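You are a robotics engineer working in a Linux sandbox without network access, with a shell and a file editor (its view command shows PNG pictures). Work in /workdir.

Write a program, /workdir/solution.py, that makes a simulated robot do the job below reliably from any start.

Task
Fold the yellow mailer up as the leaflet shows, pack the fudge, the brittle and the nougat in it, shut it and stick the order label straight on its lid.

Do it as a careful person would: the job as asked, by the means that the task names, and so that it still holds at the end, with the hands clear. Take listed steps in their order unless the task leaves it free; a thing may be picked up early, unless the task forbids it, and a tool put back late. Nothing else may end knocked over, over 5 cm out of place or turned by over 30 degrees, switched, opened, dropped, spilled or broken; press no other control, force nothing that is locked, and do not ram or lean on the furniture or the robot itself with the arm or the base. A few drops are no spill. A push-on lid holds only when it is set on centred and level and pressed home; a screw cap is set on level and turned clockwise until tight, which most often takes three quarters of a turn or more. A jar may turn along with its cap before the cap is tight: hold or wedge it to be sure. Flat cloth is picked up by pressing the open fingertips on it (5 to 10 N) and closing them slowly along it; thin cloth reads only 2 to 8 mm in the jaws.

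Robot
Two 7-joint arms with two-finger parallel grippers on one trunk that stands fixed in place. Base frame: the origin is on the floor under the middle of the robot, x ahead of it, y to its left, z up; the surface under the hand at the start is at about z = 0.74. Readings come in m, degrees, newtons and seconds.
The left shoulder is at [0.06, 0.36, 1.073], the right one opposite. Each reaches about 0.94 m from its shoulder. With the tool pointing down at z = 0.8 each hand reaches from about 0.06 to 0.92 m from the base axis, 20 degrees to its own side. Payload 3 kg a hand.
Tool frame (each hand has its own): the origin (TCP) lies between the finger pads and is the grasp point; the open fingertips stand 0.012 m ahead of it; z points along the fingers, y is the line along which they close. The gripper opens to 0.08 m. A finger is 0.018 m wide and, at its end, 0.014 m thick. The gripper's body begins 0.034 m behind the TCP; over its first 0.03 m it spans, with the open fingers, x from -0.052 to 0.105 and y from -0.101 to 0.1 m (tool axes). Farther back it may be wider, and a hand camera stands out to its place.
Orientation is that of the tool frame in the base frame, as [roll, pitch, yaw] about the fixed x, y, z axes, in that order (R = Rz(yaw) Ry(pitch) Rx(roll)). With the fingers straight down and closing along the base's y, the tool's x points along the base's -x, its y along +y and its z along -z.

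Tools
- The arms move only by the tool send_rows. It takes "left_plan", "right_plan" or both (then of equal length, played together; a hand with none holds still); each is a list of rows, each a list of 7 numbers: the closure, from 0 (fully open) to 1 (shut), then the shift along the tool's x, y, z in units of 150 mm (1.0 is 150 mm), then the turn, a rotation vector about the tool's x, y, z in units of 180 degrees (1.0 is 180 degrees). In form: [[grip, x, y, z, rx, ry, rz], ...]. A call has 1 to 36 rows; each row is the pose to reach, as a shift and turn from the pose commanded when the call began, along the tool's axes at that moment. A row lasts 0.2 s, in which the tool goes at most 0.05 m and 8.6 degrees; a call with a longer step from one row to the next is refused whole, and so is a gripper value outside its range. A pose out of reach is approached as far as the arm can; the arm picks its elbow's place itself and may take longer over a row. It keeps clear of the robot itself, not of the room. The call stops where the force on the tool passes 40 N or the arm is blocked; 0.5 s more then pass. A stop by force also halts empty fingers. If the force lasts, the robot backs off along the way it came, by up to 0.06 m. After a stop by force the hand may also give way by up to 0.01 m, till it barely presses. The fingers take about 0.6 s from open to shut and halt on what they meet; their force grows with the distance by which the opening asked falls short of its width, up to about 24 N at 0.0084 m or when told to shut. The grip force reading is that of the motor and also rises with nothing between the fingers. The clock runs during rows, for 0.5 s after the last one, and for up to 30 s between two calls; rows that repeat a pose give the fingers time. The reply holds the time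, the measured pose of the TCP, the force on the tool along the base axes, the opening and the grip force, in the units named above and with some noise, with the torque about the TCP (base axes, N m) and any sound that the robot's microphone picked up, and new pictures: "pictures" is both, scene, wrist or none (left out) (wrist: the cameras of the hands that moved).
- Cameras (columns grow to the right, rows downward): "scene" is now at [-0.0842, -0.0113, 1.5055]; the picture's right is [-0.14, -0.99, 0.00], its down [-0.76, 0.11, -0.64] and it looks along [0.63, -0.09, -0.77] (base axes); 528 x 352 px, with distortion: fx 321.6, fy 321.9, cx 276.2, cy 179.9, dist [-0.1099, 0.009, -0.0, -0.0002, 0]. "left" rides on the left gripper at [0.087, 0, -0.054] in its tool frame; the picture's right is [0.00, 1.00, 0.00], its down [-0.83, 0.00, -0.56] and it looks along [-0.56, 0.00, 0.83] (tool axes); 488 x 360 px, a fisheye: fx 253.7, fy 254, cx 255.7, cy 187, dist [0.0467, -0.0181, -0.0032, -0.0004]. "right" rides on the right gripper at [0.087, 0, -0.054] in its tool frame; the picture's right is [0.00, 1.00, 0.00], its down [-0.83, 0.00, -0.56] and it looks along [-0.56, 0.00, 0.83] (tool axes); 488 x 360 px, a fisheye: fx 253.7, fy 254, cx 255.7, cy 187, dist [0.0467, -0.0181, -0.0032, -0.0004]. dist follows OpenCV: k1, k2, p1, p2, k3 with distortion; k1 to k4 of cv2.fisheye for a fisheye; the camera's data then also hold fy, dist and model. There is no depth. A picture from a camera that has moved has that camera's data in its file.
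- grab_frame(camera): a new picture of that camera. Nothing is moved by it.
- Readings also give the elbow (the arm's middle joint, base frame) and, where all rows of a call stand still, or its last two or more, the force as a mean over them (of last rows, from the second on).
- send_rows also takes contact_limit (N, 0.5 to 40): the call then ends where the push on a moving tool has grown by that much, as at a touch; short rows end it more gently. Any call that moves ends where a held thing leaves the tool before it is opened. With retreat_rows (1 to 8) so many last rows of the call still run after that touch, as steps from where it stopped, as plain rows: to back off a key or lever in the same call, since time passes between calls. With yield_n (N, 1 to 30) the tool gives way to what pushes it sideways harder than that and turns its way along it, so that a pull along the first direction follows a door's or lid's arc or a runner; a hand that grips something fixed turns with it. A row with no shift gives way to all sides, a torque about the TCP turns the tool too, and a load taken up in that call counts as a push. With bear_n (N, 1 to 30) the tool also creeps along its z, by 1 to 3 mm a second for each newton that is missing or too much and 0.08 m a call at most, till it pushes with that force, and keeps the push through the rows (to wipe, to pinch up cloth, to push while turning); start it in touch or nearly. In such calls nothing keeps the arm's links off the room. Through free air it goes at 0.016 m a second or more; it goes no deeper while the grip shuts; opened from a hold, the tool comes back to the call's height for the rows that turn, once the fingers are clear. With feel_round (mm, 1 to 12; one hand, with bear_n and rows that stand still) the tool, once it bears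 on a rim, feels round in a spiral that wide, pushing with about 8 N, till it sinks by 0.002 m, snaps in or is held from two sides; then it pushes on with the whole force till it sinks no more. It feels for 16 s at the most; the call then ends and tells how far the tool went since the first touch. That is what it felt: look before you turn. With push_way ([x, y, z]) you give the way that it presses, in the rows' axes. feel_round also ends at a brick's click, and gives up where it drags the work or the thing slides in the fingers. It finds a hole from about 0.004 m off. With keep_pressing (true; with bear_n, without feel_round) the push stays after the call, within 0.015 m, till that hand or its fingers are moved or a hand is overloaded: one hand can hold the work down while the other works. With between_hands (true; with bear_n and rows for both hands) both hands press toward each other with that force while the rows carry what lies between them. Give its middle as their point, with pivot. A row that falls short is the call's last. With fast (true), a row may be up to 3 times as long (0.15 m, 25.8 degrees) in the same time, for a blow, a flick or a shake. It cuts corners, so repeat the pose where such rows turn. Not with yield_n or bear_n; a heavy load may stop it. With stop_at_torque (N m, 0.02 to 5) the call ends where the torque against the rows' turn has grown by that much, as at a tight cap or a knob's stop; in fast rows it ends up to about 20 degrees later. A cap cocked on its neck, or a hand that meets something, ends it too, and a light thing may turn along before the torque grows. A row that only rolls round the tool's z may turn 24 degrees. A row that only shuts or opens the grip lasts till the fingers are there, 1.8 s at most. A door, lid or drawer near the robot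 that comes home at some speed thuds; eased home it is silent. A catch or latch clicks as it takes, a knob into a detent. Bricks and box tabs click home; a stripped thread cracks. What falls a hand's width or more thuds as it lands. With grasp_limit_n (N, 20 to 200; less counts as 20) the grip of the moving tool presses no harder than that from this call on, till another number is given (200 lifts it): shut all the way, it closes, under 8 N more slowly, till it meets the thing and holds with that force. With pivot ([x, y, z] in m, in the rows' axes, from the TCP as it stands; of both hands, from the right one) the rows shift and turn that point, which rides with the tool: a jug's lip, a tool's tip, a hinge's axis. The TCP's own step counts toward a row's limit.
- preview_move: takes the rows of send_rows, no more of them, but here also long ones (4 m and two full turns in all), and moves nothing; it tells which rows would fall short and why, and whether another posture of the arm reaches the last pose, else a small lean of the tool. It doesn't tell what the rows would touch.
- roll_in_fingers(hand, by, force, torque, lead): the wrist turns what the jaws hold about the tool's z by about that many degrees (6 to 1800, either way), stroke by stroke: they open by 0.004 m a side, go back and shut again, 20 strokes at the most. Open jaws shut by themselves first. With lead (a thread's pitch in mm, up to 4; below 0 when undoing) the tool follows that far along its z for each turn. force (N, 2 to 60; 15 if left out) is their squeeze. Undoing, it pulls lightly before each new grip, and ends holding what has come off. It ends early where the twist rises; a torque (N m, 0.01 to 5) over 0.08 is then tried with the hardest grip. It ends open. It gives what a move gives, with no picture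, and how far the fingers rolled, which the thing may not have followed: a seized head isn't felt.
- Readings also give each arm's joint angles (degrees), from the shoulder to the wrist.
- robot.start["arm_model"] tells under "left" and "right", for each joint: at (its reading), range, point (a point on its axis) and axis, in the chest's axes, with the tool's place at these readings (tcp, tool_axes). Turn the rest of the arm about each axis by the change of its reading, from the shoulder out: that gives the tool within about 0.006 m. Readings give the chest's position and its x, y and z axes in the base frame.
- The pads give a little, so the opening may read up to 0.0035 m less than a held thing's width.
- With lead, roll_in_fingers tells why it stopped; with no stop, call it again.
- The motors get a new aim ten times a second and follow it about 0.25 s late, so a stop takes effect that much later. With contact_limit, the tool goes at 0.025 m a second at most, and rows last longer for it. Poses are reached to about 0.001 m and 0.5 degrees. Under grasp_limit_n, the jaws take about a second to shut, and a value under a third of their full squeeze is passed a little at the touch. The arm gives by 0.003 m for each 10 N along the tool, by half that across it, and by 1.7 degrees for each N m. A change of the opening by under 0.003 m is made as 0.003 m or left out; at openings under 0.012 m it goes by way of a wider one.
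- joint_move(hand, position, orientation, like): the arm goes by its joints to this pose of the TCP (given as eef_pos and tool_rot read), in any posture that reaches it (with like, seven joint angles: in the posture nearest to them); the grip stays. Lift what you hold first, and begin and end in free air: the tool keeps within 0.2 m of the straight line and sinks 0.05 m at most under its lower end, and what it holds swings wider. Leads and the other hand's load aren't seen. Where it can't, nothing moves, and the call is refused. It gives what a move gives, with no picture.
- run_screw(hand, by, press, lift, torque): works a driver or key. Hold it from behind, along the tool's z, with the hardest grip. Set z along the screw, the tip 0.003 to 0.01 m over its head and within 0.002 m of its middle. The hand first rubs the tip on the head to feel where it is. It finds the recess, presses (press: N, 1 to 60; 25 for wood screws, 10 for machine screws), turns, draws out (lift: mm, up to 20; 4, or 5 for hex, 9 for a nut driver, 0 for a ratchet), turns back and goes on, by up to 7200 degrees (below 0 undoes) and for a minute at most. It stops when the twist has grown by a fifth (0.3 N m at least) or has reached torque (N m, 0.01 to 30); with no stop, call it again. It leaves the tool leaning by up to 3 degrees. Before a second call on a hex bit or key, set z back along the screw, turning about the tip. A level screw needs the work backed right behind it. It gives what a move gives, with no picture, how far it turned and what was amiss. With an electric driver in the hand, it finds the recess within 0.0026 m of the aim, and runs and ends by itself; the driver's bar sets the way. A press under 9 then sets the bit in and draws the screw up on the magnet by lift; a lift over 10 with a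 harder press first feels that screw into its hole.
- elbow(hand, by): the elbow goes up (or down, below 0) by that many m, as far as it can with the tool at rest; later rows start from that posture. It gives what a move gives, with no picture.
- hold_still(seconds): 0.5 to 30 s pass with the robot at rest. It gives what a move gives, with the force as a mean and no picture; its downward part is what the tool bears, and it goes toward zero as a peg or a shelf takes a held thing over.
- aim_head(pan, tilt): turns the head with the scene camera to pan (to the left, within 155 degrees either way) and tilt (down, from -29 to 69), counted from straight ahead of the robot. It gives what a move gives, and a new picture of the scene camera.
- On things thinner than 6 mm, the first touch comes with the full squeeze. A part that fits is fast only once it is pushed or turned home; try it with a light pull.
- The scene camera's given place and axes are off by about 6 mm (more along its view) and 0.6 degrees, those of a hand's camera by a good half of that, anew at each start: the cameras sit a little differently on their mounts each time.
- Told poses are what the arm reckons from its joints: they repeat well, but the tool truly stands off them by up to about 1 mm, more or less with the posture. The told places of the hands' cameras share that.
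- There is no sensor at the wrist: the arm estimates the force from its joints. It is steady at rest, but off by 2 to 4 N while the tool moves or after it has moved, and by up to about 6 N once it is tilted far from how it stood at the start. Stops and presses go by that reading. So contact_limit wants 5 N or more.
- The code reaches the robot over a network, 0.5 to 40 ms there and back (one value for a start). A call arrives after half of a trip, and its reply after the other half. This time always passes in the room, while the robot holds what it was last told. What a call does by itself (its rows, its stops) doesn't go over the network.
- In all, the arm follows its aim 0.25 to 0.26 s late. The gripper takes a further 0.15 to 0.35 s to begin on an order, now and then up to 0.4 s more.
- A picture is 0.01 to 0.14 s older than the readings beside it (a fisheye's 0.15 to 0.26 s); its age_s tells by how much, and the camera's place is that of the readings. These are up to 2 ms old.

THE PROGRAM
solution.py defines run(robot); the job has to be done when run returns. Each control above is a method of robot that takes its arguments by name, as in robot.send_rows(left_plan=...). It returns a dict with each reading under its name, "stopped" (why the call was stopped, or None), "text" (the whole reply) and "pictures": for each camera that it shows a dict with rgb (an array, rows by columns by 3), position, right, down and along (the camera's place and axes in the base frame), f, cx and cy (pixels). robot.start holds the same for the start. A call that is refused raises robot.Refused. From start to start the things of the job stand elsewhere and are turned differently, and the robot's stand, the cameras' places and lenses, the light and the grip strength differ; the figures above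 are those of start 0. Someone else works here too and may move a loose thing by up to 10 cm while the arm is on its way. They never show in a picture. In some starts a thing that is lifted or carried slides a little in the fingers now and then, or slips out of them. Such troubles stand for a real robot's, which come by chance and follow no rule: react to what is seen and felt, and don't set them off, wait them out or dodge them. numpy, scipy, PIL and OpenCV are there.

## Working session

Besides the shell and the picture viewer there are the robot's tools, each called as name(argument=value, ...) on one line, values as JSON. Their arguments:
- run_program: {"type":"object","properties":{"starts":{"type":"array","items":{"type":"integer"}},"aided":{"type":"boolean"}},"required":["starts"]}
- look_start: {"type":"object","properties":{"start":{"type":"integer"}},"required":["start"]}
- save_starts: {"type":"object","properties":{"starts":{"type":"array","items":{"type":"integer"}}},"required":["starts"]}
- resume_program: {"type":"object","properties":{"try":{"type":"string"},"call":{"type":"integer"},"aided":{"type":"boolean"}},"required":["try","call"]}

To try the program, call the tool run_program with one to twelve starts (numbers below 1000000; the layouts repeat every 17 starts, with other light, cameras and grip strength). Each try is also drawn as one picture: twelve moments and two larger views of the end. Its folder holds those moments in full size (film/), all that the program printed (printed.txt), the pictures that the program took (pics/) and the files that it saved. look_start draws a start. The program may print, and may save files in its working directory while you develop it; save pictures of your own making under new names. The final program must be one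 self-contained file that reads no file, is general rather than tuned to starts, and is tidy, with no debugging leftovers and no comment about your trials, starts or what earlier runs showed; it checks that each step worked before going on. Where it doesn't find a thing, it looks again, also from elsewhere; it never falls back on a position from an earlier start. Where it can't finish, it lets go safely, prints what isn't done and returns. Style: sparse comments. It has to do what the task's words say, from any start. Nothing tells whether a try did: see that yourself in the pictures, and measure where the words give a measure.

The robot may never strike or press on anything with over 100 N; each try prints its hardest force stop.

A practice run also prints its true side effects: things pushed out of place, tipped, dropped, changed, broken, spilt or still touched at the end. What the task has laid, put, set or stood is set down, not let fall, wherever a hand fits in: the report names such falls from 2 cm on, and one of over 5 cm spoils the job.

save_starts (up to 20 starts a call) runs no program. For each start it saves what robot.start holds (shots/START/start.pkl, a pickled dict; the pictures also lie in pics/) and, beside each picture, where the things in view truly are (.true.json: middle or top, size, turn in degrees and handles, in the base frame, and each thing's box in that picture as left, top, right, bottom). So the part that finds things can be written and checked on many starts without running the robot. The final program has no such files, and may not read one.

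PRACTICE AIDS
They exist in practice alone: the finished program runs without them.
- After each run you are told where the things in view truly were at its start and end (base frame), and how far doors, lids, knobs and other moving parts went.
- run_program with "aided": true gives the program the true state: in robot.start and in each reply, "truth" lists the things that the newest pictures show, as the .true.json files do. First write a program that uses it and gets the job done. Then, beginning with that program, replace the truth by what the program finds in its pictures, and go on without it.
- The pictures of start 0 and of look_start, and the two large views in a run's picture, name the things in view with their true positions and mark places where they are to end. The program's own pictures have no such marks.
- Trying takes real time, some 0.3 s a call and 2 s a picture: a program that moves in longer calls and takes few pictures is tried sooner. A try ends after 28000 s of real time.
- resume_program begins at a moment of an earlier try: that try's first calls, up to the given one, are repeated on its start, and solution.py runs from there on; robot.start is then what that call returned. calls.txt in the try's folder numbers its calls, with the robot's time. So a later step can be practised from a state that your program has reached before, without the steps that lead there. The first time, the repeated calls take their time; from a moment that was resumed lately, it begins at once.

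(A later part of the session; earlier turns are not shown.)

```bash
cd /workdir; cat src/d_lid.py src/e_plan.py; cat dev/k0.py dev/k1.py; cat dev/ed.py
```

```text
def on_lid(lid, s, n=0):
    """(v, h) of the point s along the lid and n off its inner face; lid is 0 when upright and 90 when shut."""
    return np.array([58.9 - s * sin(lid) - n * cos(lid), 60.9 + s * cos(lid) - n * sin(lid)])


def on_flap(lid, flap, r, n=0):
    return on_lid(lid, 114.3 + r * cos(flap) - n * sin(flap), r * sin(flap) + n * cos(flap))


def side_grip(B, side, h=36, gap=0, back=0):
    return B.half(side).pose((95, -33 - back, h), -90, (0, -14), gap)


def pinch_side(a, B, side):
    a.go(HAND[side], side_grip(B, side, 100, 50, 20), side_grip(B, side, 36, 50))
    a.go(HAND[side], side_grip(B, side, 36, 22), *[side_grip(B, side)] * 3)
    a.holds(HAND[side], 6, 14)
    a.go(HAND[side], side_grip(B, side, 33), step=2)


def flap_grip(B, side, lid, flap, gap=0, r=30):
    return B.half(side).pose((50, *on_flap(lid, flap, r)), 0, (0, -lid - flap), gap)


def pinch_flap(a, B, side, lid, flap):
    a.go(HAND[side], flap_grip(B, side, lid, flap, 76, 75), flap_grip(B, side, lid, flap, 76))
    a.go(HAND[side], flap_grip(B, side, lid, flap, 20), *[flap_grip(B, side, lid, flap)] * 3); rep(a, 'pinched')
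    a.holds(HAND[side], 1.2, 5)


def lean_lid(a, B, side, lid=5, by=27):
    """Sets the lid back, so that its wing is out of the rising side strip's way."""
    pinch_flap(a, B, side, lid, 0)
    a.go(HAND[side], *[flap_grip(B, side, lid - (lid + by) * t, 8 * t) for t in np.linspace(0, 1, 8)]); rep(a, 'leaned')
    a.wait(2)
    a.go(HAND[side], *[flap_grip(B, side, -8, 0, gap) for gap in (0, 50, 50, 50)], flap_grip(B, side, -8, 0, 50, 75))


def bend_flap(a, B, side, lid=0, flap=0):
    pinch_flap(a, B, side, lid, flap)
    a.go(HAND[side], *[flap_grip(B, side, lid - (lid + 35) * t, flap + (112 - flap) * t) for t in np.linspace(0, 1, 14)]); rep(a, 'bent')
    a.wait(3)
    a.go(HAND[side], flap_grip(B, side, -28, 90), *[flap_grip(B, side, -18, 66, gap) for gap in (0, 44, 44, 44)],
         flap_grip(B, side, -18, 66, 44, 85))


def turn_wing(a, B, side, lid=0, start=0):
    S, hand = B.half(side), HAND[side]

    def at(t, gap=0, out=0):
        r = 30 + out
        return S.pose((87 + r * cos(t), *on_lid(lid * (1 - t / 100), 78 + out, r * sin(t))), -t, (23 * cos(t), -23 * sin(t)), gap)
    a.go(hand, at(start, 70, 70), at(start, 70), at(start, 20), *[at(start)] * 3); rep(a, 'pinched')
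    a.holds(hand, 1.2, 5)
    a.go(hand, *map(at, arc(start, 100, 6))); rep(a, 'turned')
    a.wait(3)
    a.go(hand, *map(at, arc(92, 58, 9)), *[at(58, 40)] * 3, at(58, 40, 45))


def squeeze_wing(a, B, side):
    S, hand = B.half(side), HAND[side]

    def at(u, n, gap):
        return S.pose((u, *on_lid(0, 58, n)), 0, (64, 0), gap, at=(0, -gap / 2))
    a.go(hand, at(170, 15, 56).but((0, 0, 50)), at(125, 15, 56)); rep(a, 'beside')
    a.go(hand, at(78, 17, 56), step=8)
    a.go(hand, *[at(78, np.interp(gap, (25, 56), (22, 17)), gap) for gap in (45, 35, 25, 25, 25)], at(59, 22, 25), step=8)
    a.go(hand, *[at(59, 15.6, 17)] * 4); rep(a, 'squeezed')
    a.wait(3)
    a.go(hand, *[at(59, 20, 44)] * 3, at(125, 20, 44), at(190, 20, 44).but((0, 0, 60)))


def press_lid(a, B, side, start=72):
    def at(lid):
        return B.half(side).pose((20, *on_lid(lid, 88, -1.4)), 0, (0, -5), 70, at=(0, 35))
    a.go(HAND[side], *map(at, arc(start, 88, 3))); rep(a, 'l88')
    a.go(HAND[side], at(90).but((0, 0, -6)), step=1.5); rep(a, 'home')
    a.wait(3)
    a.go(HAND[side], at(90).but((0, 0, 8)), step=3)
    a.go(HAND[side], at(90).but((0, 0, 80)))


def shut_lid(a, B, side, start=-14):
    """Spans lid and flap like a tent, which steers the flap in behind the front wall."""
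    S, hand = B.half(side), HAND[side]

    def tent(lid, s, front, back):
        return S.pose((20, *on_lid(lid, s, (front - back) / 2)), 0, (0, -lid), front + back)

    def span(lid, flap=112, s=88):
        back, front = on_lid(lid, s, -1.4), on_flap(lid, flap, 30, -1.4)
        return S.pose((20, *(back + front) / 2), 0, (0, -heading(back - front)), np.linalg.norm(back - front))

    def leave(lid, lean, gap):
        return S.pose((20, *on_lid(lid, 88, -1.4)), 0, (0, -lean), gap, at=(0, gap / 2))
    a.go(hand, tent(start, 175, 24, 40), tent(start, 145, 24, 40))
    a.go(hand, tent(start, 108, 24, 40), tent(-8, 106, 26, 25), tent(-5, 105, 27, 12), *[span(-2, 110, 104)] * 3,
         span(-1, 111, 96), span(0), step=6); rep(a, 'span')
    release(a, B, HAND[-side])
    a.go(HAND[-side], side_grip(B, -side, 150, 40, 60).but(S.R @ (-110, 0, 0)))
    a.go(hand, *map(span, arc(3, 70, 3))); rep(a, 'l70')
    a.go(hand, leave(70, 20, 46), leave(71, 10, 56), *[leave(72, 5, 70)] * 2); rep(a, 'open')
    press_lid(a, B, side)


def label_grip(F, v, h, gap):
    """The lower finger's tip at the label's end. The hand comes from the side, but bends the label only lengthwise."""
    straight = F.pose((14, v, h), 180, (0, -38), gap, at=(0, -gap / 2))
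    return Pose.of(straight.p, straight.R @ turn((0, 52, 0)), gap)


def peel(a, F, hand):
    before = label_grip(F, -54, 80, 32)
    a.go(hand, before.but((0, 0, 50), lean=0.3 * before.lean), before, label_grip(F, -54, 66, 32))
    a.go(hand, label_grip(F, -39, 66, 32), step=8); rep(a, 'at label')
    a.go(hand, *[label_grip(F, -28 - 0.34 * gap, 83.5 - 0.55 * gap, gap) for gap in (24, 16, 8, 0, 0, 0)]); rep(a, 'pinched')
    a.go(hand, label_grip(F, -24, 92, 0), label_grip(F, -4, 124, 0), step=4)
    a.go(hand, label_grip(F, -4, 165, 0), step=6); rep(a, 'peeled')
    a.holds(hand, 0.15, 2)


def lay_label(a, L):
    """Lays the label's free end on the lid, where the left hand presses it on while the right one gets free of the glue."""
    def finger(h):
        return L.pose((-4, 21, h), 122, (-30, 33), 0)
    a.play({'right': [label_grip(L, 2, 165, 0)], 'left': [finger(150).but(L.R @ (-150, 30, 0))]})
    a.go('right', label_grip(L, 2, 126, 0)); rep(a, 'over')
    a.go('right', *[label_grip(L, v, h, 0) for v, h in ((2, 115), (-8.5, 103), (-15.5, 92), (-19.5, 82))], step=2.5); rep(a, 'laid')
    a.go('left', finger(100).but(L.R @ (-50, 20, 0)), finger(80)); rep(a, 'above')
    a.go('left', *[finger(64)] * 4, step=2); rep(a, 'pressed')
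    a.go('right', *[label_grip(L, -19.5, 82, gap) for gap in (4, 8, 12, 16, 20, 20, 20)]); rep(a, 'open')
    a.go('right', label_grip(L, -55, 82, 20), step=2); rep(a, 'drawn')
    a.go('right', label_grip(L, -70, 140, 20))
    a.go('left', finger(80), step=4)
    a.go('left', finger(150).but(L.R @ (-150, 30, 0)))


def smooth_label(a, L, hand):
    a.go(hand, L.pose((0, 26, 120), -90, gap=0))
    for u, v in ((0, 28), (14, 28), (-14, 28), (-14, 9), (14, 9), (14, -9), (-14, -9), (-14, -28), (14, -28)):
        a.go(hand, L.pose((u, v, 66), -90, gap=0), step=12)
        a.go(hand, *[L.pose((u, v, h), -90, gap=0) for h in (57, 57, 57, 66)], step=3)
    a.go(hand, L.pose((0, 0, 120), -90, gap=0))


SQUEEZE = 4.5


def sweet_grip(F, az, h, gap):
    return Pose(F.o + (0, 0, TIP + h), az, gap=gap)


def lower(a, hand, pose, slack):
    """Goes down to the pose, or until something bears the hand no more than `slack` above it."""
    try:
        a.go(hand, pose, step=5, contact_limit=9)
    except Blocked:
        if a.aim[hand].p[2] > pose.p[2] + slack:
            raise


def open_and_rise(a, hand, gap, shift=(0, 0, 0)):
    opened = a.aim[hand].but(shift, gap=gap)
    a.go(hand, *[opened] * 4, opened.but((0, 0, 85)))


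def pick(a, F, hand, az, width):
    gap = min(width + 26, 80)
    a.go(hand, sweet_grip(F, az, 26, gap))
    lower(a, hand, sweet_grip(F, az, 7, gap), 3)
    a.go(hand, *[sweet_grip(F, az, 7, width - SQUEEZE)] * 4); rep(a, 'gripped')
    a.holds(hand, width - 6, width + 3, 3)
    a.go(hand, sweet_grip(F, az, 30, width - SQUEEZE), step=12)


def set_down(a, F, hand, az, width):
    a.go(hand, sweet_grip(F, az, 30, width - SQUEEZE), step=35)
    a.holds(hand, width - 6, width + 3, 3)
    lower(a, hand, sweet_grip(F, az, 7.5, width - SQUEEZE), 10); rep(a, 'down')
    open_and_rise(a, hand, min(width + 18, 80))


def put_in(a, B, hand, u):
    """Takes a sweet low to the mailer, over its wall and down: beside a wall, or with u = 0 between the other two."""
    side, lean, gap = SIDE[hand], -6 * np.sign(u), 40 - SQUEEZE
    u0, v0, _ = B.local(a.aim[hand].p) if hand in a.aim else (0, 0, 0)
    out = side * max(side * u0, 255)
    if v0 > 60:
        a.go(hand, a.aim[hand].but(B.R @ (out - u0, 0, 0)), step=35)
    a.go(hand, B.pose((side * 240, -8, 30), -90, gap=gap), B.pose((side * 160, -8, 45), -90, gap=gap), step=35)
    a.holds(hand, 34, 43, 3)
    a.go(hand, *[B.pose((x, -4, h), -90, (lean, 0), gap) for x, h in ((side * 140, 80), (u, 80), (u, 40))], step=25)
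    a.holds(hand, 34, 43, 3)
    lower(a, hand, B.pose((u, -4, 21.5 if u == 0 else 13), -90, (lean, 0), gap), 10); rep(a, 'in')
    open_and_rise(a, hand, 47, B.R @ (lean / 2, 0, 0))


HAND_SHAPE = np.array([(x, y, z) for z, xs, ys in ((-34, (-15, 15), (-100, -50, 0, 50, 100)), (-75, (-31, 31), (-100, 0, 100)),
                                                   (-45, (-52,), (-18, 18)), (-35, (70, 105), (-20, 20)), (-75, (105,), (0,)),
                                                   (-140, (-45, 45), (-45, 45)), (-220, (-50, 50), (-50, 50)))
                       for x in xs for y in ys])


def hand_points(pose):
    tips = [(x, y * (pose.gap / 2 + 14), TIP) for x in (-9, 9) for y in (-1, 1)]
    return np.vstack([HAND_SHAPE, tips]) @ pose.R.T + pose.p


def excess(x, limit, scale):
    return np.square(np.maximum(x - limit, 0) / scale)


class Sweep:
    """The room and the reach that the gestures play(arms, frame) need, and the headings and places that suit the arms."""

    def __init__(self, play, folds=None, yaw=0, slack=180, region=(0, 999, 999)):
        self.yaw, self.slack, self.region, rehearsal = yaw, slack, region, Rehearsal()
        play(rehearsal, ROOM)
        poses = {hand: list({id(s[hand]): s[hand] for s in rehearsal.steps if hand in s}.values()) for hand in rehearsal.aim}
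        card = [face[0] for face in Mailer(ROOM, folds).faces()] if folds else []
        points = np.vstack([hand_points(pose) for way in poses.values() for pose in way] + card) - ROOM.o
        points = points[np.argsort(points[:, 2])]
        self.points = points[np.unique(np.round(points[:, :2] / 15), axis=0, return_index=True)[1]]
        self.poses = {hand: self.pack(way[::len(way) // 60 + 1]) for hand, way in poses.items()}

    @staticmethod
    def pack(poses):
        up = np.array([-pose.R[:, 2] for pose in poses])
        return np.array([pose.p - ROOM.o for pose in poses]) + 207 * up, up, np.array([pose.az for pose in poses])

    def clearance(self, table, origins, yaw):
        points = self.points @ spin(yaw).T
        low, tall = points[points[:, 2] < FEEDER + 8], points[points[:, 2] < 275]
        tall = tall - 0.3 * tall[:, 2:] * (1, 0, 0)
        return np.minimum(table.room('feeder', origins[:, None] + low).min(1, initial=999),
                          table.room('leaflet', origins[:, None] + tall).min(1, initial=999))

    def strain(self, origins, yaw):
        cost = 0
        for hand, (wrist, up, az) in self.poses.items():
            wrist, up = origins[:, None] + wrist @ spin(yaw).T, up @ spin(yaw).T
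            out = wrist - SHOULDER[hand]
            along = (out * up).sum(2)
            stretch = np.hypot(along, np.sqrt((out * out).sum(2) - along ** 2) - 88)
            cost += (excess(stretch, 680, 12) + excess(-stretch, -270, 30) + excess(-wrist[..., 0], -270, 20) +
                     excess(abs(wrist_turn(hand, wrist, az + yaw)), 140, 6)).max(1)
        return cost

    def cost(self, table, origins, yaw, wanted=30, rim=110):
        askew = excess(abs(wrap(yaw - self.yaw)), self.slack, 4)
        if askew > 50:
            return np.full(len(origins), 1e4 + askew)
        overhang = -table.room('edge', origins[:, None] + self.points[self.points[:, 2] < 8] @ spin(yaw).T).min(1, initial=999)
        (x, y, _), (near, far, aside) = origins.T, self.region
        astray = excess(-x, -near, 10) + excess(x, far, 20) + excess(abs(y), aside, 45)
        return (askew + astray + self.strain(origins, yaw) + excess(-self.clearance(table, origins, yaw), -wanted, 6) +
                excess(overhang, 0, 40) + excess(-table.room('edge', origins), -rim, 15))

    def cost_at(self, table, frame):
        return float(self.cost(table, frame.o[None], frame.yaw)[0])

    def low_points(self, frame):
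        return frame.world(self.points[self.points[:, 2] < 35])


def plan_drag(table, box, goals, holds):
    """The cheapest way to bring the mailer to where one of the goals has room: the hold's key and the frames on the way."""
    pivot = np.array([0, 0 if box.folds['back'] > 60 else 48, 0])
    start = box.frame.world(pivot)
    x, y = (np.arange(start[i] - (start[i] - low) // 15 * 15, high, 15) for i, low, high in ((0, 330, 780), (1, -300, 300)))
    yaws = -90 + wrap(box.frame.yaw + 90) + np.arange(-240, 241, 6)
    yaws = yaws[abs(yaws + 90) < 186]
    places = spots(ROOM, x, y).reshape(-1, 3)
    shape = len(yaws), len(x), len(y)
    first = tuple(np.argmin(abs(axis - value)) for axis, value in ((wrap(yaws - box.frame.yaw), 0), (x, start[0]), (y, start[1])))

    def costs(sweep):
        return np.array([sweep.cost(table, places - spin(yaw) @ pivot, yaw) for yaw in yaws]).reshape(shape)
    ends, best = np.min([costs(goal) for goal in goals], 0) + excess(abs(y), 30, 150), (np.inf,)
    moves = np.indices((3, 3, 3)).reshape(3, -1).T - 1
    lengths = 0.06 * np.linalg.norm(moves * (1.5, 1, 1), axis=1)
    for key, hold in holds.items():
        toll = 0.2 * costs(hold)
        total = np.full(shape, 1e6)
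        total[first] = 5 * toll[first]
        for _ in range(70):
            total = np.minimum(total, ndimage.grey_erosion(total, structure=-lengths.reshape(3, 3, 3), mode='nearest') + toll)
        price, way = (total + ends).min(), [np.array(np.unravel_index((total + ends).argmin(), shape))]
        if price < best[0]:
            while tuple(way[-1]) != first:
                near = np.clip(way[-1] + moves, 0, np.array(shape) - 1)
                way.append(near[np.argmin(total[tuple(near.T)] + lengths + 1e6 * (near == way[-1]).all(1))])
            way = np.array([(x[i], y[j], yaws[k]) for k, i, j in way[::-1]])
            way[1:-1] = (way[:-2] + way[1:-1] + way[2:]) / 3
            best = price, key, [Frame(np.array([*p, TABLE]) - spin(yaw) @ pivot, yaw) for *p, yaw in way]
    return best[1:]
def fine(a,tag,side=1):
    r=a.reply; A=angs(r); s='r' if side>0 else 'l'; note(r); t=KNOWN['yellow mailer']; F=frame_of(t).half(side); h=HAND[side]
    o,w,i=(A.get(s+k,np.nan) for k in ('ow','wt','iw')); c=np.cumsum([o,w,i])
    u=6.7+np.array([59.1,6.7,59.1])@cos(c); z=np.array([59.1,6.7,59.1])@sin(c)
    log(f"{tag} {r['time_s']} o={o:.1f} t={w:.1f} i={i:.1f} tab={u:.2f},{z:.2f} fw={A.get('fw',0):.1f} bw={A.get('bw',0):.1f} fe={A.get(s+'fe',0):.0f} be={A.get(s+'be',0):.0f} <{F.o[0]:.0f},{F.o[1]:.0f},{F.yaw:.0f},{t['tilt']}> {fmt(F.local(a.measured(h).p))} F{fmt(np.array(r[h+'_contact_force'])@F.R)} g{a.gap(h):.1f}/{r[h+'_grip_force']:.0f}",*[l[:60] for l in r['text'].split('\n') if 'heard' in l])
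def grip(S,roll,gap,h=35,u=95.1,pitch=-8,az=-90,v=-24):
    return S.pose((u-12.2*sin(roll),v-12.2*sin(pitch),h-12.2*cos(roll)),az,(roll,pitch),gap)
def palm(S,roll,gap,d=0,u=96):
    return grip(S,roll,gap,64.5-d-32.5*cos(roll),u-32.5*sin(roll))
def run(robot):
    robot=Spy(robot); a=Arms(robot); a.aim['left'].gap=0; a.aim['right'].gap=44
    B=Frame((570,72,740),-88); S=B.half(1); hand='right'
    a.go(hand, astride(S, 82, 22, 42, -7), step=6); fine(a,'down')
    p=a.aim['left']
    for d in (15,45):
        a.go('left',p.but(B.R@(0,d,0)),step=8); fine(a,f'eased{d}')
    a.go(hand, *[astride(S, 100.5 - gap / 2, 22, gap, -7) for gap in (35, 28, 21, 16)]); fine(a,'near')
    for gap, h in ((10.5, 10), (0, 10), (9.5, 7)):
        a.go(hand, *[astride(S, 95, 22, gap, -3)] * 6); fine(a, 'shut %s' % gap)
        a.go(hand, astride(S, 95, h, gap, -3), step=1.6, patience=1); fine(a, 'pressed')
        a.go(hand, *[astride(S, 95, h + 2 - 0.5 * i, 20) for i in range(5)], patience=1); fine(a, 'opened')
        a.go(hand, astride(S, 95, 8, 20), step=1.6, patience=1); fine(a, 'home')
        a.go(hand, astride(S, 95, 22, 20), step=5); fine(a,'up')
        if a.clicks: break
def sub(path, *pairs):
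    path='/workdir/'+path; s=open(path).read()
    for a,b in pairs:
        assert s.count(a)==1,(path,a,s.count(a)); s=s.replace(a,b)
    open(path,'w').write(s)
def cut(path,start,new,end=None):
    path='/workdir/'+path; s=open(path).read(); i=s.index(start); j=s.index(end,i+1) if end else len(s); open(path,'w').write(s[:i]+new+s[j:])
```

```bash
cd /workdir; for s in 0 1 3 4 5 8 9 10 12 13 15 16; do echo "--- $s"; RUN=066 P=1 W=250 ./lg $s '^(poked|down|near|== first_side)' | head -5 | tail -4 | cut -c1-230; done; cat runs/072_start9/log.txt | cut -c1-200
```

```text
--- 0
down 42.1  <667,-172 y67 t0>  L[563,214,20] F[-0.3,-0.0,0.1] g38.5/8 R[-170,44,220] F[0.2,0.7,1.7] g80.0/0
down 61.1  <667,-172 y67 t0>  L[456,429,20] F[0.2,0.8,-1.6] g38.2/7 R[-170,44,220] F[-0.9,0.4,-0.4] g80.0/0
down 83.7  <667,-172 y67 t0>  L[552,356,20] F[0.8,-0.1,-1.1] g38.4/6 R[-170,44,220] F[-0.3,0.1,1.8] g80.0/0
== first_side(1, ) 388.2 lfe=-33 lbe=-21 bw=78 <552,22 y-87 t0>  L[-72,-59,43] F[-1.0,-1.2,4.0] g2.9/24 R[248,-5.2,100] F[-0.3,1.1,-0.3] g0.0/17 l[-2,29,28,138,-14,11,-51] r[-12,20,24,135,27,27,-107]
--- 1
down 79.2  <448,45 y-98 t0>  L[-369,177,20] F[-0.3,0.2,0.0] g38.4/8
== first_side(1, ) 464.6 lfe=-30 lbe=-25 bw=78 <565,70 y-88 t0>  L[-72,-59,42] F[0.4,-1.2,5.6] g2.8/21 R[248,-5.0,101] F[1.7,1.4,-1.8] g0.0/16 l[0,26,23,140,4,11,-71] r[-21,26,37,132,12,24,-90]
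poked 492.8 rwt=71 riw=42 llw=4 row=88 lbe=-23 <563,71 y-86 t0>  L[-125,60,141] F[-1.1,0.8,-1.0] g0.0/16 R[81,-24,64] F[3.1,1.5,0.2] g43.6/0
down 495.2 riw=46 rwt=98 lbe=-23 <562,71 y-85 t0>  L[-124,63,141] F[-1.4,0.9,-0.9] g0.0/17 R[80,-25,34] F[2.6,1.4,-2.1] g42.4/1
--- 3
down 133.3 lfe=-18 <650,38 y-164 t0>  L[-84,-367,19] F[-1.1,-2.3,0.7] g37.7/10
down 266.4 l=5 rbe=-22 <650,39 y-163 t0>  L[-8.2,-453,19] F[-0.1,-0.6,1.5] g37.7/9
== first_side(1, ) 349.8 lfe=-18 lbe=-22 bw=80 <546,115 y-91 t0>  L[-74,-59,44] F[-1.0,-0.2,6.4] g2.9/29 R[247,-5.6,100] F[-1.9,-1.5,2.1] g0.0/23 l[-1,22,21,145,18,11,-90] r[-12,22,35,136,18,19,-86]
poked 378.9 rwt=70 riw=44 llw=4 row=87 lbe=-20 <544,116 y-89 t0>  L[-125,60,141] F[-1.9,3.3,-0.3] g0.0/23 R[81,-25,64] F[0.4,-1.0,5.5] g44.2/1
--- 4
down 41.2  <574,106 y-108 t0>  L[-307,-152,20] F[1.1,-1.8,0.0] g37.3/12 R[152,34,220] F[-0.2,1.4,2.7] g80.0/0
== first_side(1, ) 415.8 lfe=-33 lbe=-22 bw=80 <543,48 y-94 t0>  L[-74,-59,44] F[2.6,-0.7,7.9] g2.7/43 R[247,-2.8,100] F[2.8,-0.4,-0.8] g0.0/33 l[2,26,23,140,6,12,-77] r[-18,18,34,142,29,19,-99]
poked 443.8 rwt=74 riw=39 llw=3 lbe=-19 <542,48 y-92 t0>  L[-127,59,141] F[1.7,0.2,0.5] g0.0/33 R[80,-25,64] F[0.9,-0.5,3.0] g44.4/0
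down 446.0 riw=45 rwt=99 lbe=-19 <541,49 y-91 t0>  L[-125,62,141] F[1.8,0.1,0.4] g0.0/33 R[80,-25,34] F[2.7,2.4,2.7] g41.5/1
--- 5
down 42.1  <553,-51 y-121 t0>  L[-345,-362,20] F[0.8,0.6,0.8] g37.9/8 R[144,95,221] F[-0.4,1.7,-1.9] g80.0/0
down 60.7  <553,-51 y-121 t0>  L[-485,-184,20] F[0.5,-0.4,-0.2] g38.1/10 R[144,95,220] F[-0.8,0.1,-1.6] g80.0/0
down 81.6  <553,-51 y-121 t0>  L[-457,-289,20] F[0.4,0.8,0.9] g37.9/8 R[144,95,220] F[-1.6,0.5,-0.4] g80.0/0
down 295.3 rfe=-30 lfe=-30 <591,-25 y-9 t0>  L[-35,563,18] F[-1.6,-1.8,1.1] g38.1/8
--- 8
down 44.2  <556,114 y174 t0>  L[-11,-319,20] F[0.1,0.9,0.8] g37.7/8 R[-22,191,220] F[-1.4,1.1,1.8] g80.0/0
down 370.9 l=4 lbe=-24 rfe=-35 rbe=-24 <528,100 y165 t0>  L[136,-382,20] F[-0.2,0.0,-1.3] g37.7/8
down 422.6 lbe=-24 rbe=-24 <529,146 y-94 t0>  L[-350,77,20] F[0.1,-0.7,0.7] g37.7/8
== first_side(1, ) 485.1 lfe=-34 lbe=-24 bw=78 <531,146 y-93 t0>  L[-73,-58,43] F[0.5,-3.4,5.0] g2.9/32 R[248,-5.9,100] F[1.5,-0.0,-0.1] g0.0/25 l[-2,20,20,148,24,11,-100] r[-1,20,29,138,30,16,-88]
--- 9
down 222.2 l=4 rbe=-22 lfe=-22 <628,-4 y-166 t0>  L[-133,-399,20] F[-2.7,1.4,2.1] g37.6/12
down 240.3 l=4 rbe=-22 lbe=-22 <628,-4 y-166 t0>  L[86,-515,20] F[-2.4,-1.5,-1.7] g37.8/11
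== first_side(1, ) 323.5 lfe=-22 lbe=-22 bw=77 <570,72 y-88 t0>  L[-73,-60,44] F[-0.9,1.7,6.4] g2.9/28 R[249,-6.6,100] F[-0.2,0.2,0.0] g0.0/22 l[-1,27,23,140,4,11,-72] r[-17,25,33,131,16,24,-93]
poked 351.6 rwt=67 riw=48 llw=3 row=87 lbe=-21 <568,73 y-87 t0>  L[-125,60,141] F[-0.1,4.1,-0.1] g0.0/20 R[82,-24,65] F[-0.3,2.4,2.4] g43.9/0
--- 10
down 42.1  <602,-125 y-116 t0>  L[-439,-299,20] F[0.6,-0.1,-2.1] g37.8/8 R[174,38,220] F[-0.8,-0.3,-0.3] g80.1/0
down 61.4  <602,-125 y-116 t0>  L[-544,-218,20] F[0.8,0.4,-0.5] g38.1/9 R[174,38,220] F[-0.7,-0.4,0.5] g80.1/0
down 341.1 rfe=-32 lfe=-32 l=6 <628,-80 y-10 t0>  L[-188,561,19] F[-0.7,-0.1,-1.3] g37.8/9
== first_side(1, ) 428.1 lfe=-32 lbe=-20 bw=79 <554,-4 y-88 t0>  L[-74,-58,44] F[-1.3,-2.0,7.5] g3.0/32 R[247,-6.9,101] F[-0.6,0.2,1.5] g0.0/25 l[6,29,24,135,-6,12,-56] r[-28,21,36,137,18,25,-102]
--- 12
down 41.5  <667,-107 y29 t0>  L[275,479,26] F[0.5,0.7,2.3] g37.5/10 R[-140,-31,220] F[-0.8,-0.7,0.6] g79.9/0
down 62.0  <667,-107 y29 t0>  L[212,582,20] F[-0.0,-1.3,0.8] g37.8/9 R[-140,-31,220] F[-0.3,0.4,0.6] g79.9/0
== first_side(1, ) 349.2 lfe=-33 lbe=-20 bw=79 <554,-1 y-89 t0>  L[-73,-58,43] F[0.9,0.8,6.1] g2.7/45 R[246,-5.4,100] F[0.4,0.3,-0.2] g0.0/34 l[7,29,23,136,-1,12,-61] r[-28,21,37,138,18,24,-100]
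poked 377.6 riw=43 rwt=68 llw=4 lbe=-17 l=9 <552,0 y-88 t0>  L[-127,58,141] F[-2.0,3.0,0.1] g0.0/34 R[80,-23,65] F[0.5,-0.2,1.5] g44.3/1
--- 13
down 38.0  <513,-6 y-80 t0>  L[-443,-0.9,20] F[1.4,0.9,1.5] g37.4/12 R[145,17,220] F[1.2,0.2,-0.4] g80.0/0
down 58.3  <513,-6 y-80 t0>  L[-508,147,20] F[-0.6,1.2,-1.0] g37.8/11 R[145,17,220] F[-0.6,0.8,-0.8] g80.0/0
== first_side(1, ) 460.4 lfe=-32 lbe=-25 bw=80 <524,-42 y-79 t0>  L[-72,-59,43] F[-0.1,-0.1,8.0] g2.9/36 R[248,-4.5,100] F[-0.6,0.8,1.6] g0.0/28 l[13,29,23,137,-17,8,-30] r[-40,26,42,133,5,32,-105]
poked 488.6 rwt=72 riw=40 llw=3 row=87 rlw=18 lbe=-23 l=8 <524,-41 y-78 t0>  L[-126,59,141] F[-1.7,0.7,3.6] g0.0/28 R[82,-25,65] F[1.1,-0.6,2.6] g44.2/0
--- 15
down 83.9  <508,-95 y21 t0>  L[113,582,20] F[1.7,1.0,0.7] g38.1/6
down 106.9  <508,-95 y21 t0>  L[305,413,20] F[0.9,-1.8,0.2] g38.1/7
down 128.1  <508,-95 y21 t0>  L[248,516,20] F[0.5,-0.4,0.6] g38.5/7
== first_side(1, ) 407.8 lfe=-34 lbe=-21 bw=80 <536,32 y-89 t0>  L[-71,-60,44] F[-0.7,0.6,7.5] g2.8/21 R[248,-3.0,100] F[0.6,0.8,0.3] g0.0/17 l[-4,28,29,142,-13,9,-54] r[-22,19,35,139,23,23,-101]
--- 16
down 125.0  <526,-74 y-32 t0>  L[-296,444,20] F[-0.8,-1.6,1.1] g37.3/14
down 147.6  <526,-74 y-32 t0>  L[-404,448,20] F[-0.5,-1.0,-0.7] g37.4/14
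down 376.2 rfe=-32 l=8 lfe=-32 <589,-10 y-8 t0>  L[-33,425,20] F[-0.2,-0.8,0.2] g37.2/13
== first_side(1, ) 464.9 lfe=-32 lbe=-23 bw=79 <530,64 y-91 t0>  L[-72,-59,43] F[2.7,-1.6,6.1] g2.9/43 R[248,-5.6,100] F[0.3,-0.5,0.3] g0.0/33 l[10,23,18,144,22,10,-87] r[-18,18,36,142,26,20,-98]
down 354.0 o=87.6 t=79.4 i=68.2 tab=-31.08,12.03 fw=89.3 bw=91.4 fe=89 be=0 <567,74,-86,0> [82,-23,34] F[1.1,0.8,2.8] g41.8/2
eased15 354.9 o=87.6 t=79.4 i=68.4 tab=-30.91,11.91 fw=89.3 bw=91.4 fe=89 be=0 <567,74,-86,0> [81,-23,34] F[0.5,-0.1,2.5] g41.6/2
eased45 356.2 o=87.6 t=79.3 i=68.6 tab=-30.83,11.86 fw=89.3 bw=91.4 fe=89 be=0 <567,74,-86,0> [81,-23,34] F[1.1,-0.5,3.0] g41.6/2
near 357.5 o=89.7 t=69.6 i=106.9 tab=-3.17,2.50 fw=89.2 bw=91.2 fe=90 be=0 <570,75,-87,0> [94,-24,34] F[-0.6,0.4,0.7] g14.1/3
STOP stopped in row 3 (right hand): the held thing left the tool; the commanded pose is now the measured one off 0 358.3 riw=112 rwt=68 lbe=-21 l=6 <571,73 y-88 t0>  L[-126,100,140] F[-1.1,2.8,-0.2] g
shut 10.5 359.4 o=90.4 t=68.2 i=111.8 tab=0.46,2.44 fw=89.2 bw=91.1 fe=90 be=0 <571,73,-88,0> [95,-25,34] F[0.6,1.4,2.0] g9.2/21
pressed 361.5 o=90.4 t=72.8 i=107.4 tab=0.49,1.94 fw=89.2 bw=91.1 fe=90 be=0 <571,73,-88,0> [95,-25,33] F[5.5,-7.4,26] g9.5/22
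opened 363.0 o=90.3 t=85.3 i=94.8 tab=0.12,0.51 fw=89.2 bw=91.1 fe=90 be=0 <571,73,-88,0> [94,-25,30] F[0.0,-2.4,17] g20.4/0 heard: click, click
home 363.9 o=90.4 t=88.8 i=91.6 tab=0.41,0.10 fw=89.2 bw=91.1 fe=90 be=0 <571,73,-88,0> [94,-25,30] F[1.4,-4.0,22] g20.4/0
up 365.0 o=89.5 t=88.6 i=90.7 tab=-0.72,0.23 fw=89.2 bw=91.1 fe=90 be=0 <571,72,-88,0> [95,-25,34] F[-0.5,0.3,0.1] g20.4/0
```

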